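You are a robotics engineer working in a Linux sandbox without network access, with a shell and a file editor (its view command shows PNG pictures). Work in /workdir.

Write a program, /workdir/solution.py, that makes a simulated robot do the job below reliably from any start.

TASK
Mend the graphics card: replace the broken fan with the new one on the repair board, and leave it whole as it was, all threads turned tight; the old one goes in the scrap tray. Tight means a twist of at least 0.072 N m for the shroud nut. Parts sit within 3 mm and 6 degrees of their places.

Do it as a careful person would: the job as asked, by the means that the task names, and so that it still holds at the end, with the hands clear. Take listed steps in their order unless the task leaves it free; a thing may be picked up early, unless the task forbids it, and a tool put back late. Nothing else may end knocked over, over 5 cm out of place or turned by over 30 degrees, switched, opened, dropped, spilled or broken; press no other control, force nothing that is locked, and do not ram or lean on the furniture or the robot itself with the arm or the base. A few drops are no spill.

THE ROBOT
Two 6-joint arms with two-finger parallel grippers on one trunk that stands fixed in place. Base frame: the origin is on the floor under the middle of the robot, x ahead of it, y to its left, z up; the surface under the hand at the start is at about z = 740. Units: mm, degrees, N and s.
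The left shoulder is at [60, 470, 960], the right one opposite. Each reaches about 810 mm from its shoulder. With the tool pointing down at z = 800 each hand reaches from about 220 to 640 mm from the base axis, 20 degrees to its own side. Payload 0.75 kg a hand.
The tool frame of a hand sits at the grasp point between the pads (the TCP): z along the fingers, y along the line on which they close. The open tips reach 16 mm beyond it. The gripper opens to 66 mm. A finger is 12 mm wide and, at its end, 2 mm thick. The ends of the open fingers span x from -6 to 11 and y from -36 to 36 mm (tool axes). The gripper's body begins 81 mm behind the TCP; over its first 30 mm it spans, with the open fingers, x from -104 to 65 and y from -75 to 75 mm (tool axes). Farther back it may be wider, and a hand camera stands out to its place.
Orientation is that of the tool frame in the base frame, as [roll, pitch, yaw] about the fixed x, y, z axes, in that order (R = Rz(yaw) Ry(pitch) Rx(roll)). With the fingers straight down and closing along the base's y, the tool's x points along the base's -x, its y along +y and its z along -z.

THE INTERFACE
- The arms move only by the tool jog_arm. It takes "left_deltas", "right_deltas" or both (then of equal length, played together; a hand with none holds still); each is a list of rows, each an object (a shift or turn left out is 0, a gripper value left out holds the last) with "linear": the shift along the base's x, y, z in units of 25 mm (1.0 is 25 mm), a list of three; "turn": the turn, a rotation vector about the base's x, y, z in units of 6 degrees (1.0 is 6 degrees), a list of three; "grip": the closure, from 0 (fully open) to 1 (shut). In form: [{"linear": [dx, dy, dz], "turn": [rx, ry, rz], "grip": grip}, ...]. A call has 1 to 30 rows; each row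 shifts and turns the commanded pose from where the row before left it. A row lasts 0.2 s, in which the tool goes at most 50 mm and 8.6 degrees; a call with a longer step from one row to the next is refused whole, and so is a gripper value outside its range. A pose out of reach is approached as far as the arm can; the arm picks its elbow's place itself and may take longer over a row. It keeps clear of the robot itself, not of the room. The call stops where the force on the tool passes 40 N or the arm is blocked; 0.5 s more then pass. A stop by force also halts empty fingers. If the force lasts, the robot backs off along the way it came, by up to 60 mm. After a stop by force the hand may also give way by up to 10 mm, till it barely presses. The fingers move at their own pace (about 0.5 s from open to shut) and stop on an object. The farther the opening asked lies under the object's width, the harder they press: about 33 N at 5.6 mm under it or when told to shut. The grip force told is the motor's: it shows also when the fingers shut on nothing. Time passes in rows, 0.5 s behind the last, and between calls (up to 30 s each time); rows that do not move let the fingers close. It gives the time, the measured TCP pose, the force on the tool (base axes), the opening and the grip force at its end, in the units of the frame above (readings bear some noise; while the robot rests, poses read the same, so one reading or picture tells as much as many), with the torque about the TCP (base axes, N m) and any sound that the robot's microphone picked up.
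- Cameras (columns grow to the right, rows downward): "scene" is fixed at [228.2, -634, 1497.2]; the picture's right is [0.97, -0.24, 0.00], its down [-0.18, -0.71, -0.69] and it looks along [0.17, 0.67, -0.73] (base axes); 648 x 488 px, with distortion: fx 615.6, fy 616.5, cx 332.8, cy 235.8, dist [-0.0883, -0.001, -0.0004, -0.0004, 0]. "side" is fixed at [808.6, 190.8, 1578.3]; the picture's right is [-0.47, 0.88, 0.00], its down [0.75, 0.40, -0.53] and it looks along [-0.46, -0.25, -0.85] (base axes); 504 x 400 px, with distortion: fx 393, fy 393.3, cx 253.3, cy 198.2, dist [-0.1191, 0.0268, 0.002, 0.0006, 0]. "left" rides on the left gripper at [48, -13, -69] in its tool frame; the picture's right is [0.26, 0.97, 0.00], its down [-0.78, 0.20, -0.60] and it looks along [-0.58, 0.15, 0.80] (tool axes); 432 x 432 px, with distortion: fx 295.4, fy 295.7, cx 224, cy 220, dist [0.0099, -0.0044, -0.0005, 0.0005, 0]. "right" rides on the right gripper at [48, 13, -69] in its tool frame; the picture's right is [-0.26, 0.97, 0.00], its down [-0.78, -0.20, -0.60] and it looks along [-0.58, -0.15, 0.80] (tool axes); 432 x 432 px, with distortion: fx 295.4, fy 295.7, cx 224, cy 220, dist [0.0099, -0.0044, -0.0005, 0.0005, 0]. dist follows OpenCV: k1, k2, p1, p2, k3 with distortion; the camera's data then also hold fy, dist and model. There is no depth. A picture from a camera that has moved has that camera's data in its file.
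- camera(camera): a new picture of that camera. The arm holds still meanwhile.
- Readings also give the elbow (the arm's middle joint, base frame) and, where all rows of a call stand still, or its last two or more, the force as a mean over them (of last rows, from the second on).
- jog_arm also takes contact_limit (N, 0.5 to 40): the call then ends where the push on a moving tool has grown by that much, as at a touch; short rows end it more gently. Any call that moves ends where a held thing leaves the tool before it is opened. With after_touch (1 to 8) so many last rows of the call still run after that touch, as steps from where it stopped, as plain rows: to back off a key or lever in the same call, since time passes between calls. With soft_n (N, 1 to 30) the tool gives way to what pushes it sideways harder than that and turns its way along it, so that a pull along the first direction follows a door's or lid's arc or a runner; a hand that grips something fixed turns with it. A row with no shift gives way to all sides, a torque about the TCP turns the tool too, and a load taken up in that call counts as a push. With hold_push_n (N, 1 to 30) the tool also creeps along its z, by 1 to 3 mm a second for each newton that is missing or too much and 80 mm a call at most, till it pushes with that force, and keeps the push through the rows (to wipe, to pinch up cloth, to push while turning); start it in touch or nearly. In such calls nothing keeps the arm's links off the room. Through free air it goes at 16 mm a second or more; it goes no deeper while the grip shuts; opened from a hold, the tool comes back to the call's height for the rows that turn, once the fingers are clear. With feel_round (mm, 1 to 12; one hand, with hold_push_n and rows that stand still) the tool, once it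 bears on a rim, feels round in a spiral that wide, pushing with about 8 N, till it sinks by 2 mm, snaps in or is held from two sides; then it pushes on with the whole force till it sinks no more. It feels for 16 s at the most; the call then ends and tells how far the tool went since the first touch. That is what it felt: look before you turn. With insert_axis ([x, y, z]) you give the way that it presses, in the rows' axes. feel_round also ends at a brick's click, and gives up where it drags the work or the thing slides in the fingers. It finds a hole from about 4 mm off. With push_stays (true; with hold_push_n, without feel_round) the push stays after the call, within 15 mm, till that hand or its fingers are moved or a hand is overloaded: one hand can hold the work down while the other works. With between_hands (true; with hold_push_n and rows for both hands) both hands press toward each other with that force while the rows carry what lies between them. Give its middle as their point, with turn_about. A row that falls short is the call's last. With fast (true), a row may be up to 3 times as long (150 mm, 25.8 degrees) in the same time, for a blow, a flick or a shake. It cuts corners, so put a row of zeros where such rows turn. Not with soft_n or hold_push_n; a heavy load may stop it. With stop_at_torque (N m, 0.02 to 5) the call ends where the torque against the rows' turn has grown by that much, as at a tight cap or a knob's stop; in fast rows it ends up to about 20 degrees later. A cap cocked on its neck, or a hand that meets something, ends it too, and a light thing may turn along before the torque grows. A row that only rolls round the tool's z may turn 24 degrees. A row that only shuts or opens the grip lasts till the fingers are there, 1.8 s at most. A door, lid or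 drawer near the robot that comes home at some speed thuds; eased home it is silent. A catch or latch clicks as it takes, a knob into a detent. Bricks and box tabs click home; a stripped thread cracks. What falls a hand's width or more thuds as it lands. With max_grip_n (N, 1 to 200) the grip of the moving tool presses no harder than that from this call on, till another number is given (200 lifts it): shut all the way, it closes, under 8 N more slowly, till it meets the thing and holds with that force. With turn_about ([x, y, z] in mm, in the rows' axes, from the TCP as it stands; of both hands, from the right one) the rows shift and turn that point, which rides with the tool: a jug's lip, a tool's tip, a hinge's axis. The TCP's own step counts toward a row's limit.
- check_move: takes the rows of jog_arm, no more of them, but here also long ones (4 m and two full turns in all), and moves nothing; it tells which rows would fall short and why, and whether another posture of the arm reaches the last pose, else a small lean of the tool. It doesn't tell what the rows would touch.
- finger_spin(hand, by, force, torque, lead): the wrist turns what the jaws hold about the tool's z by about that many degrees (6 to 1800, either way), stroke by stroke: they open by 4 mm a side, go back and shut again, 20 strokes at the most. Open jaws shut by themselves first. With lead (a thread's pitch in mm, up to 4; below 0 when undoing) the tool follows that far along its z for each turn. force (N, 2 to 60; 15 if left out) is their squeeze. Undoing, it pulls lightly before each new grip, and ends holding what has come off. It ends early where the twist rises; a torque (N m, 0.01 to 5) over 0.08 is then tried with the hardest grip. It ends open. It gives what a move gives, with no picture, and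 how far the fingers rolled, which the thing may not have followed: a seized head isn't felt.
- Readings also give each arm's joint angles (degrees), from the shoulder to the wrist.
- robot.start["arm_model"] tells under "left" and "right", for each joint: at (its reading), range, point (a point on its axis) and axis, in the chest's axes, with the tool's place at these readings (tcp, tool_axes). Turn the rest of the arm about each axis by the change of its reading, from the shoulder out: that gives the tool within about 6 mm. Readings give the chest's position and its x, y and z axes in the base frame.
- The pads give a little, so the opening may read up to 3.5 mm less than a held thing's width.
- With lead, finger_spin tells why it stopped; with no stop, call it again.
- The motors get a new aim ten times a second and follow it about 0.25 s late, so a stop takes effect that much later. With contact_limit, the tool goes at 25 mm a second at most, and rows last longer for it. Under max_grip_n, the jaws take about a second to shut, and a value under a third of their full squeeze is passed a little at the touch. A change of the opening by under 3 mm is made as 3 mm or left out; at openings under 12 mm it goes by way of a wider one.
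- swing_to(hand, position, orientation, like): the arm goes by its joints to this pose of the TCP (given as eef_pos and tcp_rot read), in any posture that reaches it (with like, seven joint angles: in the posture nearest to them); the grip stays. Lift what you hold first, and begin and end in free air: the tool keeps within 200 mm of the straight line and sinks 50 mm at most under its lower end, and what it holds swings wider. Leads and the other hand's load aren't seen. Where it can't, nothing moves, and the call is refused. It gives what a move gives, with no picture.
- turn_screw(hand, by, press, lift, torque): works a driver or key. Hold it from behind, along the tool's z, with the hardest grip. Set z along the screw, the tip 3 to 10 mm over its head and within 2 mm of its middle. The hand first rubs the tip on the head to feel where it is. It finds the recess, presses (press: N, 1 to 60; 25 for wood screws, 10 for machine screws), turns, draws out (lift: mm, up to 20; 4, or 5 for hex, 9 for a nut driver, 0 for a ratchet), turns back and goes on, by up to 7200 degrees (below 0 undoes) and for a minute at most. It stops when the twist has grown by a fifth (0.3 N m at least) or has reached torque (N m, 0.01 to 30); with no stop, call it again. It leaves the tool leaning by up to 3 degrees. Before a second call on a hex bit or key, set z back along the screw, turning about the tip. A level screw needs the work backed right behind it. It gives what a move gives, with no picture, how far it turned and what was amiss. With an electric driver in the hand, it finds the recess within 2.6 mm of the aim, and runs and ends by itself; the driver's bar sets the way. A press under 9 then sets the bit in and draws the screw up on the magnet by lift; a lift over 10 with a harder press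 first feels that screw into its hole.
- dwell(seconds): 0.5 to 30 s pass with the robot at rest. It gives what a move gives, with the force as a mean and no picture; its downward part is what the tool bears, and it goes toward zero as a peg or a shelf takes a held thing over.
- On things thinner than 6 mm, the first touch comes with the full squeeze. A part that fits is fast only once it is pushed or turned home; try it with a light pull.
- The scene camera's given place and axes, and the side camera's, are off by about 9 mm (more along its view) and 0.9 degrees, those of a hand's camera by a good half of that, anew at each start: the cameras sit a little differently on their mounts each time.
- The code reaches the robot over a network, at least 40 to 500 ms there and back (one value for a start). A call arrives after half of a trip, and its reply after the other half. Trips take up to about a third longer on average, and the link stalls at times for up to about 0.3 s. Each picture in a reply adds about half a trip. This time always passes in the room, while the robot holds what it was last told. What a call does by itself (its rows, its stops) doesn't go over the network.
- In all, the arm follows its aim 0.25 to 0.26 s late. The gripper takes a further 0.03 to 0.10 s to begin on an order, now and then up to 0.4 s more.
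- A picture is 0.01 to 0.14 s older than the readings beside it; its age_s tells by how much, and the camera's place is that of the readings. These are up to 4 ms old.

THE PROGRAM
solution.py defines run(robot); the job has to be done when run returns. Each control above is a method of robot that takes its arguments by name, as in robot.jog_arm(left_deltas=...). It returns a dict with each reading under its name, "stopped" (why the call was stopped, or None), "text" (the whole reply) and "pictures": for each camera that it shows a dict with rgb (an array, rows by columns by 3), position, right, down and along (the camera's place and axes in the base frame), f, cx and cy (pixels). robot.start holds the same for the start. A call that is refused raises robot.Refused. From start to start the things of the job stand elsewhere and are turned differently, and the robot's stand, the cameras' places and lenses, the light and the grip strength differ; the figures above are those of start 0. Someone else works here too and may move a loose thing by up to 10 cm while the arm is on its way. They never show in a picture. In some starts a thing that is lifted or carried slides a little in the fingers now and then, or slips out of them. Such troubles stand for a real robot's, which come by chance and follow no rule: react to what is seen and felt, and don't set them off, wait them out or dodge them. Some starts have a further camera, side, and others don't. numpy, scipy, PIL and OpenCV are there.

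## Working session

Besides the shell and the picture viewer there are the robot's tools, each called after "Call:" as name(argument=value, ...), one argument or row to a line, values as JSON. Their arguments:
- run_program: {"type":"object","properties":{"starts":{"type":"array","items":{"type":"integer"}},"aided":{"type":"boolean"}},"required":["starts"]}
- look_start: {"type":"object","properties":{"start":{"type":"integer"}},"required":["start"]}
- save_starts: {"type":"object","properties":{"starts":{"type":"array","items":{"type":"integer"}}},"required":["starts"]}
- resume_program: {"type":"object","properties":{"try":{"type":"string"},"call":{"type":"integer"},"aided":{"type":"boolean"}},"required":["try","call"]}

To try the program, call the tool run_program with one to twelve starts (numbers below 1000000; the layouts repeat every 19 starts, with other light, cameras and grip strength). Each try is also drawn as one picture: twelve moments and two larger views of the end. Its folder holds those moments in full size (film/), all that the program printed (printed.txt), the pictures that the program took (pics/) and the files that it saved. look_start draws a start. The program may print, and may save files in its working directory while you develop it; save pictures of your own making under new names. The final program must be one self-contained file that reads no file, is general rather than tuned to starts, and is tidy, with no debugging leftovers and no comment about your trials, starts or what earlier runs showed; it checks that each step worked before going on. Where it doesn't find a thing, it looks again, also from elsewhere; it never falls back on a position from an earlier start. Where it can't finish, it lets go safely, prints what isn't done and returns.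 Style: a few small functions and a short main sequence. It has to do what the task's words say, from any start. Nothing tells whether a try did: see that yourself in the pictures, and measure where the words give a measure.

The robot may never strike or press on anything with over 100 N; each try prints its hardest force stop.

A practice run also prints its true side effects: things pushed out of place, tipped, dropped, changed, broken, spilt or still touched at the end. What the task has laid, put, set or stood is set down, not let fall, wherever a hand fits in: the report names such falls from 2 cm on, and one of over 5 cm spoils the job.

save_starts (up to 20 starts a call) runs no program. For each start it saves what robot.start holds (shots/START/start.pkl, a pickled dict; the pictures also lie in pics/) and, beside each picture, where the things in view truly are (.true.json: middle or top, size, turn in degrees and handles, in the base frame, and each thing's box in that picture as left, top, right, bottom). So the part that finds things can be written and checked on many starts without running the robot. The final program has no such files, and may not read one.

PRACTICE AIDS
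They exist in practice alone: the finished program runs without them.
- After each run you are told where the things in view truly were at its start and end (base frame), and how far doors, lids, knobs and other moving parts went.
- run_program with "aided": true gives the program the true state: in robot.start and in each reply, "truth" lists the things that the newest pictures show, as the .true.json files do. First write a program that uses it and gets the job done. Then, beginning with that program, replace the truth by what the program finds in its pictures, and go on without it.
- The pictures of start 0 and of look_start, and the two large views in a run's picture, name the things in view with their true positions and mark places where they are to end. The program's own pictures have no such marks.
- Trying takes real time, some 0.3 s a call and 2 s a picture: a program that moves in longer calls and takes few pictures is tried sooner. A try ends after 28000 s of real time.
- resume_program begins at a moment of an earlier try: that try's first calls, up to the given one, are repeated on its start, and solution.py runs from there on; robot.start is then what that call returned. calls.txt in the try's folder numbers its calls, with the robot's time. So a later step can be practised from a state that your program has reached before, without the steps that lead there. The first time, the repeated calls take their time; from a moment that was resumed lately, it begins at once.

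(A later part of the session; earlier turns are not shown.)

```bash
cd /workdir; wc -l dev/core.py dev/job.py dev/dbg.py; cat dev/core.py
```

```text
  655 dev/core.py
  463 dev/job.py
  127 dev/dbg.py
 1245 total
from itertools import product

import cv2
import numpy as np
from numpy.linalg import inv, norm
from scipy.ndimage import gaussian_filter1d, map_coordinates, maximum_filter1d
from scipy.spatial.transform import Rotation


class Mishap(Exception):
    """A step did not go as it was meant to."""


# ---------------------------------------------------------------- poses

def pose(place=(0, 0, 0), turn=(0, 0, 0)):
    """A 4 x 4 pose from a place and a rotation vector in degrees."""
    T = np.eye(4)
    T[:3, :3] = cv2.Rodrigues(np.radians(np.array(turn, float)))[0]
    T[:3, 3] = place
    return T


def turn_of(R):
    return Rotation.from_matrix(R[:3, :3]).as_rotvec(degrees=True)


def gap(goal, T):
    """The shift and the turn that take pose T to the goal."""
    return np.r_[goal[:3, 3] - T[:3, 3], turn_of(goal[:3, :3] @ T[:3, :3].T)]


def carry(T, points):
    return np.asarray(points, float) @ T[:3, :3].T + T[:3, 3]


def raised(T, height):
    return pose((0, 0, height)) @ T


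def flat(place=(0, 0, 0), yaw=0):
    return pose(place, (0, 0, yaw))


def downward(place, yaw=0, lean=0):
    """The tool pointing down; a lean takes the wrist to the camera's side."""
    return flat(place, yaw) @ pose(turn=(0, 180 - lean, 0))


def heading(T):
    return np.degrees(np.arctan2(-T[0, 1], T[1, 1]))


def wrapped(angle, period=360):
    return (angle + period / 2) % period - period / 2


def tilt(T):
    return np.degrees(np.arccos(np.clip(T[2, 2], -1, 1)))


def between(A, B, turn, share):
    """The pose part way from A to B, on a way that changes the heading by turn."""
    end = flat(yaw=-turn) @ B
    T = flat(yaw=turn * share) @ pose(turn=gap(end, A)[3:] * share) @ A
    T[:3, 3] = A[:3, 3] + (B[:3, 3] - A[:3, 3]) * share
    return T


# ---------------------------------------------------------------- outlines
# An outline has a row for each sample: point, direction along the edge, direction out of the thing.

def line(a, b, out, step=2.5):
    a, b = np.array(a, float), np.array(b, float)
    count = max(2, int(norm(b - a) / step))
    share = (np.arange(count)[:, None] + 0.5) / count
    return np.c_[a + (b - a) * share, np.tile(np.r_[(b - a) / norm(b - a), out], (count, 1))]


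def ring(middle, radius, sign=1, count=40):
    angle = np.arange(count) * 2 * np.pi / count
    out = np.c_[np.cos(angle), np.sin(angle), 0 * angle]
    return np.c_[np.array(middle) + radius * out, np.cross((0, 0, 1), out), sign * out]


def rectangle(x, y, z, corner):
    return np.vstack([line((s * x, corner - y, z), (s * x, y - corner, z), (s, 0, 0)) for s in (-1, 1)]
                     + [line((corner - x, s * y, z), (x - corner, s * y, z), (0, s, 0)) for s in (-1, 1)])


def hexagon(middle, radius):
    corners = ring(middle, radius, count=6)[:, :3]
    return np.vstack([line(0.85 * a + 0.15 * b, 0.15 * a + 0.85 * b, (a + b) / 2 - middle, 0.8)
                      for a, b in zip(corners, np.roll(corners, 1, 0))])


def facing(outline, eye):
    """Which samples have their wall turned to the eye."""
    sight = eye - outline[:, :3]
    return (sight * outline[:, 6:]).sum(1) > 0.03 * norm(sight, axis=1)


def silhouette(outline, eye, depth):
    """The outline of an upright prism: walls that face the eye end at their foot."""
    seen = outline.copy()
    seen[facing(outline, eye), 2] -= depth
    return seen


def barrel(radius, end, angles):
    """The sides and the far end of a strip on a cylinder, which runs along y from the origin."""
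    arc = radius * np.c_[np.sin(np.radians(angles)), 0 * angles, np.cos(np.radians(angles))]
    rim = arc + (0, end, 0)
    return np.vstack([line(arc[i], rim[i], (s, 0, 0), 1) for i, s in ((0, -1), (-1, 1))]
                     + [line(a, b, (0, np.sign(end), 0), 1) for a, b in zip(rim, rim[1:])])


def moved(outline, shift):
    return outline + np.r_[shift, np.zeros(6)]


def finger_outline(width):
    edges = []
    for s in (-1, 1):
        y = s * width / 2
        edges += [line((8.7, y + s * 3.1, 14.2), (15.9, y + s * 17.5, -20), (1, s, 1), 1.5),
                  line((-1.9, y + s * 0.15, 13.4), (-21.2, y + s * 5.5, -40), (-1, -s, 0), 2),
                  line((7, y, 16.1), (0.4, y - s * 0.1, 15.9), (0, 0, 1), 0.8)]
    return [("dark", np.vstack(edges))]


def finger_bodies(width):
    corners = np.array([(8.3, 0, 16), (8.3, 2.4, 16), (-1, 0, 16), (-1, 2.4, 16), (20, 5.5, -40),
                        (20, 26, -40), (-21, 5.5, -40), (-27, 7, -56), (-27, 30, -56), (16, 7, -56)])
    return [(corners + (0, width / 2, 0)) * (1, s, 1) for s in (-1, 1)]


def hand_points(width):
    """Points that need room: along the fingers, under the body and the camera, and on the line of sight."""
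    fingers = [np.linspace(body[:4], body[[4, 5, 7, 8]], 14).reshape(-1, 3) for body in finger_bodies(width)]
    x, y = np.mgrid[-112:69:10, -30:31:10].reshape(2, -1)
    sight = np.linspace((14, 0, 14), (52, 0, -60), 14)
    return np.vstack(fingers + [np.c_[x, y, np.interp(x, (-112, 68), (-73, -56))], sight])


# ---------------------------------------------------------------- pictures

class Picture:
    """A camera's picture, with the means to fit outlines to its edges."""

    def __init__(self, data):
        self.rgb = data["rgb"]
        self.focal = np.array([data["f"], data.get("fy", data["f"])])
        self.centre = np.array([data["cx"], data["cy"]])
        self.dist = np.array(data.get("dist", np.zeros(5)), float)
        self.given = pose(data["position"], turn_of(np.c_[data["right"], data["down"], data["along"]]))
        self.hidden = np.zeros(self.rgb.shape[:2], np.uint8)
        r, g, b = np.moveaxis(self.rgb.astype(np.float32), 2, 0)
        self.layers = {"red": r - g, "cool": g - r, "warm": r - b, "pale": r, "steel": np.minimum(r - b, g - r + 30),
                       "drab": -np.abs(r - b - 25), "dark": -12 * np.sqrt(np.maximum(np.maximum(r, g), b))}

    def project(self, points):
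        """Pixels of points that are given in the camera's frame."""
        k1, k2, p1, p2, k3 = self.dist
        x, y = (points[:, :2] / np.maximum(points[:, 2:], 1)).T
        rr = np.minimum(x * x + y * y, 2)
        radial = 1 + rr * (k1 + rr * (k2 + rr * k3))
        return np.c_[x * radial + 2 * p1 * x * y + p2 * (rr + 2 * x * x),
                     y * radial + 2 * p2 * x * y + p1 * (rr + 2 * y * y)] * self.focal + self.centre

    def hide(self, view, body, windows=()):
        """Leaves out what lies behind a convex body, but for the windows in it."""
        cover = np.zeros_like(self.hidden)
        for points, value in [(body, 1)] + [(window, 0) for window in windows]:
            hull = cv2.convexHull(self.project(carry(view, points)).clip(-3000, 3000).astype(np.int32))
            cv2.fillConvexPoly(cover, hull, value)
            cv2.polylines(cover, [hull], True, 1, 6)
        self.hidden |= cover

    def shows(self, pixels):
        cell = np.round(pixels).astype(int)
        within = cell.clip(4, np.array(self.hidden.shape[::-1]) - 5)
        return (cell == within).all(1) & (self.hidden[within[:, 1], within[:, 0]] == 0)

    def sample(self, layer, view, points):
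        """A layer's values at those of the points that show."""
        pixels = self.project(carry(view, points))
        return map_coordinates(self.layers[layer], pixels[self.shows(pixels)].T[::-1], order=1)

    def trace(self, view, outline):
        """Pixels and outward normals of an outline."""
        pixels, along, out = (self.project(carry(view, outline[:, :3] + 0.2 * step))
                              for step in (0, outline[:, 3:6], outline[:, 6:]))
        normals = (along - pixels)[:, ::-1] * (1, -1)
        normals *= np.sign((normals * (out - pixels)).sum(1, keepdims=True))
        return pixels, normals / (norm(normals, axis=1, keepdims=True) + 1e-9)

    def edges(self, layer, pixels, normals, reach):
        """How far along each normal the layer falls off; NaN where it doesn't."""
        steps = np.arange(-reach - 2, reach + 2.1, 0.5)
        probes = pixels[:, None] + steps[:, None] * normals[:, None]
        aside = normals[:, None, ::-1] * (1, -1)
        profile = sum(map_coordinates(self.layers[layer], (probes + k * aside).T[::-1], order=1, mode="nearest")
                      for k in (-1, 0, 1)).T / 3
        fall = -2 * gaussian_filter1d(profile, 1.4, axis=1, order=1)
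        before, here, after = fall[:, 3:-5], fall[:, 4:-4], fall[:, 5:-3]
        peaks = here * ((here >= before) & (here >= after) & (here > 4)) * np.exp(-0.5 * (steps[4:-4] / reach) ** 2)
        best = np.arange(len(pixels)), peaks.argmax(1)
        bend = np.minimum(before[best] - 2 * here[best] + after[best], -1e-6)
        offset = steps[4:-4][best[1]] + 0.25 * (before[best] - after[best]) / bend
        return np.where(peaks[best] > 0, offset, np.nan)

    def match(self, view, shape, reach):
        """The visible samples of a shape, with the edge pixels found for them and their normals."""
        found = [np.zeros((0, 7))]
        for layer, outline in shape(inv(view)[:3, 3]):
            pixels, normals = self.trace(view, outline)
            seen = self.shows(pixels)
            if seen.any():
                offset = self.edges(layer, pixels[seen], normals[seen], reach)
                found.append(np.c_[outline[seen, :3], pixels[seen] + offset[:, None] * normals[seen], normals[seen]])
        return np.vstack(found)

    def miss(self, view, found):
        return ((found[:, 3:5] - self.project(carry(view, found[:, :3]))) * found[:, 5:]).sum(1)


def fit(sights, guess, spread, reach, start=None):
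    """Refines parameters, known as guess with covariance spread, until shapes lie on their edges.

    A sight is (picture, view, shape): view(x) is the shape's pose in the camera's frame, and
    shape(eye) gives its outlines. Returns the parameters, their covariance, and for how many
    samples, and what share of those in view, an edge lies within a pixel.
    """
    x, prior = np.array(guess if start is None else start, float), inv(spread)
    for reach in [r for r in (20, 14, 10, 7, 5, 3.5, 2.5, 2) if r <= reach]:
        found = [picture.match(view(x), shape, reach) for picture, view, shape in sights]

        def misses(values):
            return np.concatenate([picture.miss(view(values), f) for (picture, view, _), f in zip(sights, found)])

        miss = misses(x)
        known = np.isfinite(miss)
        slope = np.stack([(miss - misses(x + step))[known] / 0.01 for step in np.eye(len(x)) * 0.01], 1)
        change = np.zeros(len(x))
        for scale in reach / np.array([1, 2, 3, 3.5, 3.5]):
            weight = (1 + ((miss[known] - slope @ change) / scale) ** 2) ** -2 / (reach / 2) ** 2
            information = slope.T @ (slope * weight[:, None]) + prior
            change = np.linalg.solve(information, slope.T @ (weight * miss[known]) - prior @ (x - guess))
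        x = x + change
    hits = int((np.abs(misses(x)) < 1).sum())
    return x, inv(information), hits, hits / max(len(miss), 1)


def best_start(sight, guess, spread, count=600):
    """Of many parameters drawn around the guess, those that put the shape most nearly on edges."""
    picture, view, shape = sight
    draws = np.random.default_rng(0).multivariate_normal(guess, spread, count)
    scores = np.zeros(count)
    for layer, outline in shape(inv(view(guess))[:3, 3]):
        smooth = cv2.GaussianBlur(picture.layers[layer], (0, 0), 3)
        slope = np.dstack(np.gradient(smooth)[::-1])
        for i, x in enumerate(draws):
            pixels, normals = picture.trace(view(x), outline)
            seen = picture.shows(pixels)
            columns, rows = np.round(pixels[seen]).astype(int).T
            scores[i] += (-(slope[rows, columns] * normals[seen]).sum(1)).clip(0, 8).sum()
    return draws[np.argsort(-scores)[:6]]


def search(sights, guess, spread):
    """A fit from the best of several starts, for a guess that is only rough."""
    fits = [fit(sights, guess, spread, 14, start) for start in best_start(sights[0], guess, spread)]
    return max(fits, key=lambda result: result[2])


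# ---------------------------------------------------------------- things

STUDS = np.array([(0, 69, 0), (0, -69, 0)])


class Thing:
    """A part or the tray. Its frame lies under its middle; its pose is given in the card's frame.

    Each kind has a size, and a shape: for an eye's place, its outlines, each with the picture
    layer in which it stands out.
    """

    symmetry = 180     # the least turn after which it is the same again
    grips = [(0, 0)]   # the turns and shifts of the hand with which it can be taken
    depth = 3          # how far above its foot the fingertips take it
    squeeze = 20       # the most that the fingers press it, N
    sure = 0.8         # the share of its outline that has to show where it lies free
    windows = ()       # openings through which the camera sees

    def __init__(self, name, seat=None):
        self.name, self.seat, self.pose, self.lost = name, seat, None, False

    @property
    def blocks(self):
        """The room that it takes up, as boxes: the middle's x and y, then the size."""
        return [(0, 0, *self.size)]

    @property
    def opening(self):
        return min(self.size[0] + 12, 66)

    @property
    def corners(self):
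        return np.array([(x, y, z) for x in (-0.5, 0.5) for y in (-0.5, 0.5) for z in (0, 1)]) * self.size

    @property
    def seated(self):
        return self.pose is not None and self.seat is not None and not self.lost and self.sits(self.pose)

    def sits(self, T):
        """Whether a pose is that of its seat."""
        off = gap(T, self.seat)
        return norm(off[:2]) < 3 and off[2] < 1.5 and tilt(T) < 4

    def refit(self, picture, view, start, spread):
        """Its pose near start, and the share of its outline that the picture shows there."""
        sights = [(picture, lambda x: view @ start @ pose(x[:3], x[3:]), self.shape)]
        guess, spread = np.zeros(6), np.diag(spread) ** 2
        x, _, hits, share = fit(sights, guess, spread, 5)
        if share < self.sure:
            farther = search(sights, guess, spread)
            if farther[2] > 1.15 * hits:
                x, _, hits, share = farther
        samples = sum(len(outline) for _, outline in self.shape(inv(view @ start)[:3, 3]))
        return start @ pose(x[:3], x[3:]), min(share, 2 * hits / samples)

    def spot(self, picture, view, level=0):
        """Poses at a level, likeliest first, at which its outline follows the picture's edges."""
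        ys, xs = np.mgrid[-420:420, -240:280]
        pixels = picture.project(carry(view, np.c_[xs.ravel(), ys.ravel(), np.full(xs.size, level + self.size[2])]))
        yaws = np.arange(0, self.symmetry, 250 / self.size.max())
        scores = np.zeros((len(yaws),) + xs.shape, np.float32)
        for layer, outline in self.shape(np.array([0, 0, 1e4])):
< truncated lines 345-352 >
...       kernel = np.zeros((171, 171), np.float32)
                    np.add.at(kernel, (rows, columns), -out)
                    score += cv2.filter2D(part, -1, kernel, borderType=cv2.BORDER_CONSTANT)
        best = scores.max(0)
        for _ in range(4):
            cell = np.unravel_index(best.argmax(), best.shape)
            yield flat((xs[cell], ys[cell], level), wrapped(yaws[scores[:, cell[0], cell[1]].argmax()], self.symmetry))
            best[np.hypot(xs - xs[cell], ys - ys[cell]) < self.size[0] / 2] = 0


class Card(Thing):
    """The card in its brackets, known by its contacts and by the posts under its studs."""

    size = np.array([82, 190, 49])
    blocks = [(-4, 0, 72, 170, 12), (0, 0, 54, 172, 26)] + [(x, y, 10, 10, 49) for x, y, _ in STUDS] \
        + [(0, y, 82, 25, 16) for y in (-82.5, 82.5)]

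    def shape(self, eye):
        contacts = moved(rectangle(2.9, 43.9, 0, 0.5), (-37.2, -2.5, 11.7))
        return [("warm", np.vstack([contacts] + [hexagon(stud + (0, 0, 38.5), 4.68) for stud in STUDS]))]


class Tray(Thing):
    size = np.array([110, 130, 25])

    def shape(self, eye):
        return [("warm", silhouette(rectangle(55, 65, 25, 8), eye, 25))]


class Shroud(Thing):
    size, sure = np.array([58, 156, 13]), 0.9
    rise = 10.5   # how far above its seat it meets its studs
    grips = [(0, shift) for shift in range(-30, 31, 10)]
    windows = [ring((0, y, 12), 22)[:, :3] for y in (-31, 31)]

    def shape(self, eye):
        outline = np.vstack([rectangle(29.05, 78.1, 13, 4)] + [ring((0, y, 13), 22.85, -1) for y in (-31, 31)])
        return [("red", outline[~facing(outline, eye)])]


class Fan(Thing):
    size, symmetry, sure, rise = np.array([50, 50, 12]), 90, 0.72, 5.5
    grips = [(turn, 0) for turn in range(0, 360, 90)]
    frame, hub = "dark", "pale"

    def shape(self, eye):
        return [(self.frame, silhouette(rectangle(25, 25, 12, 4), eye, 12)),
                ("dark", np.vstack([ring((x, y, 12), 2.15, count=12) for x in (-20, 20) for y in (-20, 20)])),
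                (self.hub, ring((0, 0, 11.65), 7.6, count=32))]


class BrokenFan(Fan):
    frame, hub = "drab", "warm"


class Nut(Thing):
    size, symmetry, sure, rise, depth, squeeze = np.array([16, 16, 20]), 1, 0.58, 3.5, 8, 200
    grips = [(turn, 0) for turn in range(0, 360, 30)]

    def shape(self, eye):
        foot = ring((0, 0, 0), 6.35)
        return [("steel", ring((0, 0, 20), 8.16)), ("cool", foot[facing(foot, eye)])]


class ToppledNut(Thing):
    """A nut on its side, with its head towards -y."""

    size, symmetry, sure, depth = np.array([16, 20, 16]), 360, 0.77, 2.5
    grips = [(0, -5), (180, 5), (90, 0), (-90, 0)]
    upright = pose((0, 10, 8), (90, 0, 0))   # the nut's own frame

    def shape(self, eye):
        middle, half = np.degrees(np.arctan2(eye[0], eye[2])) / 2, np.linspace(-1, 1, 5)
        bright = np.vstack([barrel(8.1, -9.85, middle + 80 * half), barrel(6.05, 9.85, middle + 65 * half)])
        return [("steel", moved(bright, (0, 0, 8)))]


# ---------------------------------------------------------------- arms

JOINTS = [0, 1, 3, 4, 5, 6]
FRICTION = np.array([0.13, 0.8, 0.37, 0.14, 0.16, 0.1])   # degrees by which each joint trails its command
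SMALLEST = np.array([0.04, 0.08, 0.07, 0.1, 0.1, 0.15])   # degrees below which a joint is left alone
STIFFNESS = np.array([1.0, 2.3, 2.7, 0.6, 1.3, 0.2])      # N m per degree
ROLL = 165                                                # degrees that the wrist rolls either way
WORK_AREA = np.array([360, 0, 748])                       # the middle of what lies before the robot, base frame
OFFSETS = np.array([1.2, 0.8, 0.8, 2.5, 2.5, 5.0])        # degrees by which each joint's reading may be off
TRUNK = (186, 838)                                        # x and z of the corner of the trunk's foot, with a margin
TIPS = np.array([3.3, 0, 16])                             # the middle between the fingertips, tool frame
BODY = np.array([(-104, 25, -140), (-104, 25, -81), (-45, 75, -81), (45, 75, -81), (65, 25, -81)])
HAND = np.vstack(finger_bodies(66) + [BODY, BODY * (1, -1, 1)])   # the corners of the open hand


class Arm:
    """One arm and its camera. Poses are true poses in the card's frame."""

    def __init__(self, robot, side):
        self.robot, self.side, self.sign = robot, side, 1 if side == "left" else -1
        self.yaw = -90 * self.sign
        self.rest = downward((20, 350 * self.sign, 200), self.yaw)
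        model, chest = robot.start["arm_model"][side], np.array(robot.start["chest position"])
        self.at = np.array(model["at"])[JOINTS]
        self.range = np.array(model["range"])[JOINTS]
        self.points = np.array(model["point"])[JOINTS] + chest
        self.axes = np.array(model["axis"])[JOINTS]
        self.axes /= norm(self.axes, axis=1, keepdims=True)
        self.tcp = pose(model["tcp"] + chest, turn_of(np.array(model["tool_axes"]).T))
        self.errors = np.r_[np.zeros(6), -WORK_AREA, 0]   # joint offsets, then the base's place and yaw
        self.spread = np.diag(np.r_[OFFSETS, 12, 12, 5, 5] ** 2)
        self.friction, self.sag = FRICTION, np.array([0, -1.1, -0.4, 0, 0, 0])
        self.q = self.at
        self.read(robot.start)
        self.command, self.halted = self.reading.copy(), False   # after a halt the command is only roughly known
        self.mount = inv(self.reading) @ Picture(robot.start["pictures"][side]).given
        self.load = self.grasp = None

    def chain(self, q):
        """The tool's pose in the base frame at these joint angles, and its change per degree."""
        T, axes, points = np.eye(4), [], []
        for axis, point, angle in zip(self.axes, self.points, q - self.at):
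            axes.append(T[:3, :3] @ axis)
            points.append(carry(T, point))
            joint = pose(point, axis * angle)
            joint[:3, 3] -= joint[:3, :3] @ point
            T = T @ joint
        T = T @ self.tcp
        return T, np.r_[np.radians(np.cross(axes, T[:3, 3] - points)).T, np.transpose(axes)]

    def solve(self, goal, q):
        """The joint angles, near q, for a pose in the base frame."""
        for _ in range(40):
            T, slope = self.chain(q)
            step = np.linalg.solve(slope.T @ slope + 1e-3 * np.eye(6), slope.T @ gap(goal, T))
            q = (q + step / max(1, np.abs(step).max() / 12)).clip(*self.range.T)
            if np.abs(step).max() < 0.003:
                break
        return q

    def placed(self, errors):
        return flat(errors[6:9], errors[9]) @ self.chain(self.q + errors[:6])[0]

    @property
    def tool(self):
        return self.placed(self.errors)

    @property
    def held(self):
        return self.tool @ self.grasp

    @property
    def view(self):
        return inv(self.tool @ self.mount)

    @property
    def rolled(self):
        """The wrist's roll, clockwise as seen from above."""
        return -self.sign * self.q[5]

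    def in_base(self, T):
        return inv(flat(self.errors[6:9], self.errors[9])) @ T

    def anchor(self, T):
        """Makes a flat pose the origin of the arm's frame."""
        base = inv(T) @ flat(self.errors[6:9], self.errors[9])
        self.errors[6:] = *base[:3, 3], heading(base)

    def angles_for(self, goal, near):
        return self.solve(self.in_base(goal), near + self.errors[:6]) - self.errors[:6]

    def stretch(self, goal):
        """The share of its easy reach that a pose takes; one at the trunk or past the wrist's roll is beyond it."""
        T = self.in_base(goal)
        x, y, z = carry(T, (0, 0, -200)) - self.points[1]
        at_trunk = (carry(T, HAND)[:, ::2] < TRUNK).all(1).any()
        return norm((x, y, z)) / 584 + at_trunk + (abs(wrapped(np.degrees(np.arctan2(y, x)) - heading(T))) > ROLL)

    def read(self, reply):
        self.reply, before = reply, self.q
        turn = Rotation.from_euler("xyz", reply[self.side + "_tcp_rot"], degrees=True)
        self.reading = pose(reply[self.side + "_eef_pos"], turn.as_rotvec(degrees=True))
        self.q = self.solve(self.reading, np.array(reply[self.side + "_joint angles"])[JOINTS])
        self.width, self.twist = reply[self.side + "_width"], reply[self.side + "_wrist_torque"][2]
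        self.spread[:6, :6] += np.diag(np.minimum(0.03 + 0.01 * np.abs(self.q - before), 0.15) ** 2)

    def jog(self, rows, **options):
        for first in range(0, len(rows), 30):
            self.read(self.robot.jog_arm(**{self.side + "_deltas": rows[first:first + 30]}, **options))
            if self.reply["stopped"] or "out of reach" in self.reply["text"]:
                self.command, self.halted = self.chain(self.q + self.sag)[0], True
                break

    def swing(self, goal):
        """A move by the joints, after which the commanded pose is known exactly."""
        q = self.angles_for(goal, self.at * (1, 1, 1, 1, 1, 0)) + self.sag
        self.command, self.halted = self.chain(q)[0], False
        turn = Rotation.from_matrix(self.command[:3, :3]).as_euler("xyz", degrees=True)
        self.read(self.robot.swing_to(hand=self.side, position=list(self.command[:3, 3]), orientation=list(turn),
                                      like=list(np.insert(q, 2, 0))))

    def rows_to(self, q, longest=48):
        """The rows that take the command to these joint angles."""
        goal = self.chain(q)[0]
        step, self.command = gap(goal, self.command), goal
        count = int(max(norm(step[:3]) / longest, norm(step[3:]) / 8.4)) + 1
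        return [{"linear": list(step[:3] / 25 / count), "turn": list(step[3:] / 6 / count)} for _ in range(count)]

    def steer(self, goal, step=30, free=True):
        """One straight move, with each joint's command leading it by what its friction takes."""
        start, q, rows = self.tool, self.q, []
        turn = self.rolled - wrapped(self.rolled - heading(goal) + heading(start))
        count = int(max(norm(gap(goal, start)[:3]) / step, abs(turn) / 7.5, norm(goal[:3, 2] - start[:3, 2]) * 10)) + 1
        for i in range(1, count + 1):
            onward = self.angles_for(between(start, goal, turn, i / count), q)
            way = np.clip((onward - q) * count / SMALLEST, -1, 1)
            if i == 1:
                rows += self.rows_to(q + self.sag + 0.7 * way * self.friction)
            q = onward
            rows += self.rows_to(q + self.sag + way * self.friction)
        self.jog(rows)
        if free and not self.reply["stopped"]:
            short = (q - self.q).clip(-1, 1) * (np.abs(way) == 1)
            self.sag += short * (0.7 if count > 3 else 0.35)
            self.friction = (self.friction + 0.12 * short * way).clip(0.6 * FRICTION, 1.6 * FRICTION)

    def go(self, goal, within, step=30):
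        """Steers through free air until the tool is that near its goal."""
        sag, lasting = self.sag.copy(), []
        for attempt in range(14):
            self.steer(goal, step)
            miss = gap(goal, self.tool)
            lasting = lasting[-2:] + [miss[:3]]
            if self.reply["stopped"] or attempt > 2 and (np.dot(lasting, miss[:3]) > (within + 3) ** 2).all():
                self.sag = sag
                raise Mishap(f"the {self.side} arm was held up")
            if max(norm(miss[:2]), abs(miss[2]) / 2, norm(miss[3:])) < within * (1 + attempt / 8):
                return
        self.sag = sag

    def lean_on(self, force):
        """Leaves the joints where they are, pressing down with this force (pulling, below 0)."""
        torque = np.degrees(self.chain(self.q)[1][2]) / 1000 * -force
        self.jog(self.rows_to(self.q + self.sag + torque / STIFFNESS, 3))

    def roll_to(self, angle, step=23.5, **options):
        """Rolls the wrist, and tells whether a rising twist ended that."""
        turn = angle - self.rolled
        count = int(abs(turn) / step) + 1
        rows = [{"turn": list(self.command[:3, 2] * turn / 6 / count)}] * count
        self.command = self.command @ pose(turn=(0, 0, turn))
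        self.jog(rows, **options)
        if self.reply["stopped"] and "torque" not in self.reply["stopped"]:
            raise Mishap(f"the {self.side} wrist was stopped: {self.reply['stopped']}")
        return bool(self.reply["stopped"])

    def open(self, width, **options):
        self.jog([{"grip": float(np.clip(1 - width / 66, 0, 1))}], **options)

    def unroll(self):
        self.roll_to(wrapped(self.rolled + heading(self.tool) - self.yaw))

    def picture(self):
        """A new picture, from which the load's pose in the hand is corrected; fingers and load are left out of it."""
        picture = Picture(self.robot.camera(camera=self.side)["pictures"][self.side])
        for body in finger_bodies(self.width):
            picture.hide(inv(self.mount), body)
        if self.load:
            slide = self.load.size[0] / 11
            grasp, share = self.load.refit(picture, inv(self.mount), self.grasp, (0.7, slide, slide, 2 * slide, 1, 1.5))
            if share > 0.6 * self.load.sure:
                self.grasp = grasp
            picture.hide(inv(self.mount) @ self.grasp, self.load.corners, self.load.windows)
        return picture

    def calibrate(self):
        """Finds how the camera sits on its mount, from the fingers at two openings."""
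        sights, given = [], self.mount
        for width in (38, 66):
            self.open(width)
            outline = finger_outline(self.width)
            picture = Picture(self.robot.camera(camera=self.side)["pictures"][self.side])
            sights.insert(0, (picture, lambda x: inv(given @ pose(x[:3], x[3:])), lambda eye, o=outline: o))
        x, _, _, share = search(sights, np.zeros(6), np.diag([4, 4, 8, 0.5, 0.5, 0.5]) ** 2)
        self.mount = given @ pose(x[:3], x[3:])
        return share

    def locate(self, picture, marks):
        """Corrects the arm's errors from a picture of things that are fixed in the card's frame."""
        sights = [(picture, lambda x, T=mark.pose: inv(self.placed(x) @ self.mount) @ T, mark.shape) for mark in marks]
        self.spread[6:, 6:] += np.diag([0.3, 0.3, 0.1, 0.15]) ** 2
        result = fit(sights, self.errors, self.spread, 7)
        if result[3] < 0.6:
            result = max(result, search(sights, self.errors, self.spread), key=lambda r: r[2])
        if result[2] > 30 and result[3] > 0.5:
            self.errors, self.spread = result[:2]
            return True
        return False

    def bring(self, goal, within, step=30):
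        """Takes the load to a pose."""
        self.go(goal @ inv(self.grasp), within, step)
        if not self.holds(self.load):
            raise Mishap(f"the {self.load.name} left the fingers")

    def holds(self, thing):
        return abs(self.width - thing.size[0]) < 4.5

    def grip(self, thing, turn=0, shift=0, lean=0):
        """The tool's pose in the frame of a thing that it holds."""
        tips = (0, shift, thing.depth + 4.7 * abs(np.sin(np.radians(lean))))
        return flat(yaw=turn) @ downward(tips, self.yaw, lean) @ pose(-TIPS)
```

```bash
cd /workdir; cat dev/job.py
```

```text
# ---------------------------------------------------------------- the job

BOARD = np.array([(-130, -320), (170, 320)])   # the repair board's corners, about the card in its brackets
TWIST = 0.1                                    # N m to which a nut is tightened


class Job:
    """The things on the repair board, and what the two arms do with them, one arm at a time."""

    def __init__(self, robot):
        self.robot = robot
        self.arms = [Arm(robot, "left"), Arm(robot, "right")]
        self.card, self.tray, self.shroud = Card("card"), Tray("scrap tray"), Shroud("shroud", flat((0, 0, 28)))
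        self.good, self.old, self.new = self.fans = [Fan("good fan"), BrokenFan("broken fan"), Fan("new fan")]
        self.nuts = [Nut(side + " nut", raised(flat(stud), 46)) for side, stud in zip(("left", "right"), STUDS)]
        self.toppled = ToppledNut("toppled nut")
        self.card.pose = np.eye(4)

    def others(self, thing):
        things = [self.card, self.tray, self.shroud] + self.fans + self.nuts
        return [other for other in things if other is not thing and other.pose is not None and not other.lost]

    @property
    def marks(self):
        """The things that show where the card is."""
        seated = [thing for thing in [self.shroud] + self.fans if thing.seated and thing is not self.arm.load]
        return [self.shroud] if self.shroud in seated else [self.card] + seated

    # -------- finding room

    def headroom(self, points, margin, thing):
        """How far points are above whatever else than the thing stands under them, or within a margin."""
        least = np.inf
        for other in self.others(thing):
            local = carry(inv(other.pose), points)
            for x, y, *size in other.blocks:
                near = (np.abs(local[:, :2] - (x, y)) < np.array(size[:2]) / 2 + margin).all(1)
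                least = min(least, local[near, 2].min(initial=np.inf) - size[2])
        return least

    def cramped(self, tool, thing):
        """0 where the hand, opened for the thing, has plenty of room, up to 3 where it has none."""
        return sum(self.headroom(carry(tool, hand_points(thing.opening)), margin, thing) < 0 for margin in (0, 2, 4))

    def choose(self, thing, goals, most):
        """The arm, turn, shift and lean that best take a thing and bring it to the goals, if any do."""
        best, least = None, np.inf
        for arm, (turn, shift), lean in product(self.arms, thing.grips, range(0, most + 1, 4)):
            tool = thing.pose @ arm.grip(thing, turn, shift, lean)
            later = arm.grip(thing, wrapped(turn, thing.symmetry), shift, lean)
            stretch = max(arm.stretch(T) for T in [tool] + [goal @ later for goal in goals])
            if stretch <= 1:
                askew = lean + abs(shift) / 2 + abs(wrapped(heading(tool) - arm.yaw)) / 3
                cost = 100 * self.cramped(tool, thing) + askew + stretch
                if cost < least:
                    best, least = (arm, turn, shift, lean), cost
        return best

    def free_spot(self, thing, turn, holds):
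        """A pose on the board, near the thing and not close to the trunk, at which each arm can hold it."""
        places = np.mgrid[BOARD[0, 0]:BOARD[1, 0]:5, BOARD[0, 1]:BOARD[1, 1]:5].reshape(2, -1).T
        half = carry(flat(yaw=turn), thing.corners)[:, :2].max(0)
        room = np.where(((places - half > BOARD[0] + 5) & (places + half < BOARD[1] - 5)).all(1), 22.0, 0)
        for other in self.others(thing):
            corners = carry(other.pose, other.corners)[:, :2]
            room = np.minimum(room, np.maximum(corners.min(0) - places - half, places - half - corners.max(0)).max(1))
        ahead = places[:, 0] + self.arm.in_base(self.card.pose)[0, 3]
        cost = norm(places - thing.pose[:2, 3], axis=1) + (340 - ahead).clip(0) - 30 * room
        for place in places[room > 6][np.argsort(cost[room > 6])]:
            spot = flat((*place, 0), turn)
            if all(arm.stretch(spot @ grip) < 0.99 and not self.cramped(spot @ grip, thing) for arm, grip in holds):
                return spot
        raise Mishap(f"no room for the {thing.name}")

    # -------- getting about and looking

    def use(self, arm):
        if arm is not self.arm:
            self.withdraw()
            self.arm = arm

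    def rise(self):
        arm = self.arm
        arm.go(raised(arm.tool, max(95 - arm.tool[2, 3], 0)), 5, 10)
        if arm.halted:
            arm.swing(raised(arm.tool, 10))
        arm.unroll()

    def look(self):
        return self.arm.locate(self.arm.picture(), self.marks)

    def look_at(self, place, height):
        """A picture of a place from above, or from as near to there as the arm gets."""
        arm = self.arm
        above = downward((place[0], place[1] + arm.sign * (0.3 * height - 25), height), arm.yaw)
        above[0, 3] += max(255 - arm.in_base(above)[0, 3], 0)
        way = [between(above, arm.rest, 0, share) for share in np.linspace(0, 1, 40)]
        arm.go(next((T for T in way if arm.stretch(T) <= 1), arm.rest), 5, 40)
        return arm.picture()

    def sightings(self, things, picture, levels):
        """The poses at which the picture shows something with the outline of one of these things."""
        view, seen = self.arm.view, []
        for other in self.others(things[0]):
            if other in self.fans + self.nuts:
                picture.hide(view @ other.pose, other.corners)
        for thing, level in product(things, levels):
            for guess in thing.spot(picture, view, level):
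                T, share = thing.refit(picture, view, guess, (3, 3, 3, 2, 2, 3))
                seen.append((share / thing.sure, thing, T))
        return [(thing, T) for clarity, thing, T in sorted(seen, key=lambda s: -s[0]) if clarity > 0.8]

    def find(self, things, near, levels=(0,), only=None):
        """Looks for one of these things around a place and then all over the board, and makes sure from close by."""
        places = [(near[0], near[1] + y) for y in (0, 90, -90)]
        places += sorted([(20, y) for y in range(-260, 261, 130)], key=lambda place: abs(place[1] - near[1]))
        for place in places:
            aside = self.arm.in_base(flat((*place, 0)))[1, 3] + 50 * self.arm.sign
            self.use(only or self.arms[int(aside < 0)])
            self.arm.open(66)
            for thing, guess in self.sightings(things, self.look_at(place, 200), levels):
                picture = self.look_at(guess[:2, 3], guess[2, 3] + 100 + thing.size.max() / 3)
                T, share = thing.refit(picture, self.arm.view, guess, (4, 4, 3, 2, 2, 3))
                if share > 0.9 * thing.sure:
                    thing.pose, thing.lost = T, False
                    return thing
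        raise Mishap(f"the {things[0].name} is nowhere to be seen")

    def sees(self, thing, spread):
        """Whether a new picture shows the thing near its pose, which is then corrected."""
        picture = self.arm.picture()
        self.arm.locate(picture, self.marks)
        T, share = thing.refit(picture, self.arm.view, thing.pose, spread)
        if share > 0.65 * thing.sure:
            thing.pose = T
        return thing.pose is T

    def confirm(self, thing, spread):
        thing.lost = not self.sees(thing, spread)
        if thing.lost:
            raise Mishap(f"the {thing.name} is not where it was")

    def regain(self, thing):
        """Finds a lost thing, on the board or on the card; a nut that has toppled is stood up."""
        forms = [thing, self.toppled] if thing in self.nuts else [thing]
        levels = [0] if thing.seat is None else [0, thing.seat[2, 3]]
        for _ in range(3):
            if thing.lost and self.find(forms, thing.pose[:2, 3], levels) is self.toppled:
                thing.pose = self.stand_up(self.toppled)
        if thing.lost:
            raise Mishap(f"the {thing.name} has toppled")

    def find_card(self, arm):
        """Ties an arm's frame to the card, by the shroud."""
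        self.find([self.shroud], (0, 0), [28], arm)
        arm.anchor(flat((*self.shroud.pose[:2, 3], 0), heading(self.shroud.pose)))
        self.shroud.pose = self.shroud.seat
        self.look()
        if not all(arm.locate(self.look_at((0, arm.sign * y), 110), self.marks) for y in (150, 90, 30)):
            raise Mishap("the card does not show clearly")

    def find_broken_fan(self):
        """The broken fan is the one whose hub bears the yellow label."""
        picture = self.look_at((0, self.arm.sign * 30), 110)
        seats = [flat((0, y, 26)) for y in (-31, 31)]
        hubs = [picture.sample("warm", self.arm.view @ seat, ring((0, 0, 11.65), 4.5)[:, :3]).mean() for seat in seats]
        if not abs(hubs[0] - hubs[1]) > 25:
            raise Mishap("neither fan shows as the broken one")
        self.good.seat = self.good.pose = seats[int(np.argmin(hubs))]
        self.new.seat = self.old.seat = self.old.pose = seats[int(np.argmax(hubs))]

    # -------- handling

    def pick(self, thing, goals=()):
        """Takes a thing up, with an arm that can also bring it to the goals."""
        choice = self.choose(thing, goals, 32)
        if not choice:
            raise Mishap(f"the {thing.name} is out of reach")
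        arm, turn, shift, lean = choice
        own = wrapped(turn, thing.symmetry)
        thing.pose = thing.pose @ flat(yaw=turn - own)
        self.take(arm, thing, arm.grip(thing, own, shift, lean))

    def pinch(self, thing):
        self.arm.open(0, max_grip_n=thing.squeeze)
        thing.lost = not self.arm.holds(thing)
        if thing.lost:
            raise Mishap(f"the fingers missed the {thing.name}")

    def take(self, arm, thing, grip):
        self.use(arm)
        arm.open(thing.opening)
        for height, within, step, doubt in ((80, 3, 40, 7), (25, 1.5, 10, 3)):
            arm.go(raised(thing.pose @ grip, height), within, step)
            self.confirm(thing, (doubt, doubt, 1.5, 0.7, 0.7, 3))
        arm.go(thing.pose @ grip, 1, 5)
        self.sees(thing, (2, 2, 1.5, 0.7, 0.7, 3))
        self.pinch(thing)
        arm.load, arm.grasp = thing, inv(arm.tool) @ thing.pose
        arm.grasp[1, 3] = 0
        arm.picture()
        arm.bring(raised(arm.held, 8), 3, 3)

    def ferry(self, goal):
        """Carries the load to above its goal, clear of all on the way even if it slides, and no higher."""
        arm, thing, start = self.arm, self.arm.load, self.arm.held
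        start = flat(start[:3, 3] * (1, 1, 0), heading(start))
        way = [between(start, goal, wrapped(heading(goal) - heading(start)), share) for share in np.linspace(0, 1, 30)]
        foot = np.mgrid[-0.5:0.5:9j, -0.5:0.5:9j, 0:1].reshape(3, -1).T * thing.size
        points = np.vstack([foot, carry(inv(arm.grasp), hand_points(arm.width))])
        tops = [max(T[2, 3] - self.headroom(carry(T, points), 12, thing), 20) for T in way]
        heights = maximum_filter1d(np.round(tops), 3) + 12 + thing.size.max() / 20
        for i, T in enumerate(way):
            T[2, 3] = heights[i]
            if i in (0, len(way) - 1):
                arm.bring(T, 3, 25 if i else 6)
                self.look()
            elif heights[i] > min(heights[i - 1], heights[i + 1]) + 2:
                arm.bring(T, 4, 25)

    def set_down(self, goal):
        arm = self.arm
        arm.bring(raised(goal, 9), 2, 8)
        self.look()
        arm.steer(raised(goal, -3) @ inv(arm.grasp), 2, free=False)
        self.release()

    def hover(self, goal):
        """Brings the load with care to just above where it meets its pins or studs."""
        arm = self.arm
        arm.bring(raised(goal, arm.load.rise + 4), 1.2, 5)
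        self.look()
        arm.bring(raised(goal, arm.load.rise + 2), 0.5, 2)

    def press(self, goal, depth):
        """Lowers the load until it bears on something, and tells the hand's height."""
        self.arm.steer(raised(goal, -depth) @ inv(self.arm.grasp), 1.5, free=False)
        self.look()
        return self.arm.reading[2, 3]

    def seat(self, thing):
        for _ in range(4):
            self.hover(thing.seat)
            self.press(thing.seat, 5)
            if thing.sits(self.arm.held):
                return self.release()
        raise Mishap(f"the {thing.name} does not go home")

    def let_go(self):
        arm, thing = self.arm, self.arm.load
        thing.pose, arm.load = arm.held, None
        arm.lean_on(0)
        arm.open(thing.opening)
        arm.go(raised(arm.tool, 30), 3, 6)
        return thing

    def release(self):
        """Lets the load go, sees where it lies, and rises."""
        self.confirm(self.let_go(), (0.5, 0.5, 1.5, 2, 2, 2))
        self.rise()

    def park(self, arms=()):
        """Puts the load on the board, turned as it is, where these arms can take it too."""
        thing, turn = self.arm.load, heading(self.arm.held)
        holds = [(self.arm, inv(self.arm.grasp))] + [(arm, flat(yaw=-turn) @ arm.grip(thing)) for arm in arms]
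        spot = self.free_spot(thing, turn, holds)
        self.ferry(spot)
        self.set_down(spot)

    def fetch(self, thing, goal):
        """Takes a thing to above its goal; where no arm reaches both, one lays it out for the other."""
        if not self.choose(thing, [goal], 16):
            self.pick(thing)
            self.park(self.arms)
        self.pick(thing, [goal])
        self.ferry(goal)

    def stand_up(self, nut):
        """Lays a toppled nut out, takes it with the hand leaning one way and sets it down leaning the other way."""
        arm = self.arms[int(self.tray.pose[1, 3] > 0)]
        grip = arm.grip(nut, -90 - arm.yaw, -5 * arm.sign, -34)
        standing = pose((0, 0, 1), (10, 0, 0)) @ inv(nut.upright)
        spot = self.free_spot(nut, 90 - 145 * arm.sign, [(arm, grip), (arm, standing @ grip)])
        self.fetch(nut, spot)
        self.set_down(spot)
        self.take(arm, nut, grip)
        for height in (40, 7):
            arm.bring(raised(spot @ standing, height), 2, 8)
        arm.steer(raised(spot @ standing, -4) @ inv(arm.grasp), 1.5, free=False)
        self.let_go()
        self.rise()
        return spot

    def recover(self):
        """Ends with an empty hand, clear of the work; what it held has to be found anew."""
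        arm, thing = self.arm, self.arm.load
        if thing:
            if arm.holds(thing):
                self.park()
            thing.pose, thing.lost, arm.load = arm.held, True, None
        arm.open(arm.width + 14)
        self.rise()

    # -------- turning nuts

    def reach_nut(self, nut):
        self.use(min(self.arms, key=lambda arm: arm.stretch(nut.seat @ arm.grip(nut))))
        self.arm.open(nut.opening)
        for height, within, step in ((110, 2, 40), (85, 1, 10)):
            self.arm.go(downward((*nut.seat[:2, 3], height), self.arm.yaw), within, step)
            if not self.look():
                raise Mishap("the card is not where it was")

    def take_nut(self, nut, roll, height, press):
        """A new grip on a nut on its stud, with the wrist rolled to an angle."""
        arm = self.arm
        arm.open(nut.opening)
        arm.lean_on(0)
        arm.roll_to(roll)
        arm.go(downward((*nut.seat[:2, 3], np.clip(height, 63, 67)), heading(arm.tool)), 0.9, 4)
        self.pinch(nut)
        arm.lean_on(press)

    def unscrew(self, nut):
        """Turns a nut off its thread and lifts it, without letting go after the last stroke."""
        self.reach_nut(nut)
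        arm, home = self.arm, self.arm.rolled
        for stroke in range(8):
            self.take_nut(nut, ROLL, 63 + 0.65 * stroke, 2)
            arm.roll_to(-ROLL if stroke < 7 else home)
            if stroke > 4 and arm.tool[2, 3] > 69.5:
                break
        arm.roll_to(home)
        arm.load, arm.grasp = nut, inv(downward((0, 0, 22), arm.yaw))
        self.lift_off(nut)

    def lift_off(self, nut):
        """Lifts a nut straight up from its stud; if the card comes along, both go back down."""
        arm, start = self.arm, self.arm.tool
        for height in (4, 9):
            arm.go(raised(start, height), 1, 2)
            T, _ = self.shroud.refit(arm.picture(), arm.view, self.shroud.pose, (1, 1, 3, 2, 2, 1))
            if (T - self.shroud.pose)[2] @ (*nut.seat[:2, 3], 0, 1) > 2.5:
                arm.steer(raised(start, -4), 1.5, free=False)
                self.release()
                raise Mishap(f"the {nut.name} hangs on its thread")

    def start_nut(self, nut):
        """Feels how high the nut stands on top of its stud, then dabs around the middle until it sinks onto it."""
        arm, aside = self.arm, flat((4, 0, 0)) @ nut.seat
        self.hover(aside)
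        height = self.press(aside, 2.5)
        top = flat((*nut.seat[:2, 3], np.clip(arm.held[2, 3], 46.5, 50)))
        self.hover(nut.seat)
        for dab in range(12):
            goal = top @ flat(0.6 * dab ** 0.5 * np.array([np.cos(2.4 * dab), np.sin(2.4 * dab), 0]))
            if dab:
                arm.steer(raised(goal, -0.5) @ inv(arm.grasp), 1, free=False)
            before, height = height, self.press(goal, 4.5)
            if height < before - 1.7 and nut.sits(arm.held):
                return self.release()
        self.lift_off(nut)
        raise Mishap(f"the {nut.name} does not find its thread")

    def tighten(self, nut):
        """Runs a nut down until the twist rises; then a slow turn with a new grip has to meet the full twist."""
        self.reach_nut(nut)
        arm = self.arm
        for stroke in range(12):
            self.take_nut(nut, -ROLL, 67 - 0.55 * stroke, 3)
            if arm.roll_to(ROLL - 32, 10, stop_at_torque=0.8 * TWIST):
                break
        arm.open(22)
        arm.open(0)
        tight = arm.holds(nut) and (arm.roll_to(arm.rolled + 30, 2, stop_at_torque=TWIST) or arm.twist > 1.5 * TWIST)
        arm.open(nut.opening)
        self.rise()
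        if not (tight and self.sees(nut, (0.3, 0.3, 4, 0.5, 0.5, 1)) and nut.pose[2, 3] < 43.3):
            raise Mishap(f"the {nut.name} is not tight")

    # -------- steps

    def prepare(self):
        for arm in self.arms[::-1]:
            arm.swing(arm.rest)
            if arm.calibrate() < 0.6:
                raise Mishap(f"the {arm.side} camera does not show its fingers")

    def survey(self):
        for arm in self.arms:
            self.find_card(arm)
        self.find_broken_fan()
        self.find([self.tray], (20, -230))
        self.find([self.new], (20, 230))
        for nut in self.nuts:
            nut.pose = nut.seat

    def take_off(self, thing):
        self.regain(thing)
        if thing in self.nuts and thing.seated:
            self.unscrew(thing)
        elif (np.abs(thing.pose[:2, 3]) < (self.card.size + thing.size)[:2] / 2).all():
            self.pick(thing)
        if self.arm.load:
            self.park()

    def in_tray(self, fan):
        return (np.abs((inv(self.tray.pose) @ fan.pose)[:3, 3]) < (30, 40, 9)).all()

    def scrap(self, fan):
        self.regain(self.tray)
        self.regain(fan)
        if not self.in_tray(fan):
            self.fetch(fan, flat((*self.tray.pose[:2, 3], 4)))
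            self.confirm(self.tray, (7, 7, 1.5, 0.5, 0.5, 4))
            self.set_down(flat((*self.tray.pose[:2, 3], 4)))
            self.confirm(self.tray, (7, 7, 1.5, 0.5, 0.5, 4))
        if not self.in_tray(fan):
            raise Mishap(f"the {fan.name} is not in the tray")

    def install(self, thing):
        self.regain(thing)
        if not thing.seated:
            self.fetch(thing, thing.seat)
            (self.start_nut if thing in self.nuts else self.seat)(thing)
        if not thing.seated:
            raise Mishap(f"the {thing.name} is not seated")

    def fasten(self, nut):
        self.install(nut)
        self.tighten(nut)

    def withdraw(self):
        self.arm.go(self.arm.rest, 10, 40)

    def persist(self, step, *things):
        """Does a step, anew after each mishap."""
        for attempt in range(6):
            try:
                if attempt:
                    self.recover()
                step(*things)
                return True
            except (Mishap, self.robot.Refused) as mishap:
                print(mishap)
        return False


def run(robot):
    job = Job(robot)
    left, right = job.nuts
    steps = [(job.prepare,), (job.survey,), (job.take_off, left), (job.take_off, right), (job.take_off, job.shroud),
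             (job.scrap, job.old), (job.install, job.new), (job.install, job.shroud),
             (job.fasten, left), (job.fasten, right)]
    stuck = False
    for step, *things in steps:
        if stuck or not job.persist(step, *things):
            print("not done:", step.__name__.replace("_", " "), *(thing.name for thing in things))
            stuck = stuck or not job.persist(job.recover) or step != job.fasten
    job.persist(job.withdraw)
```

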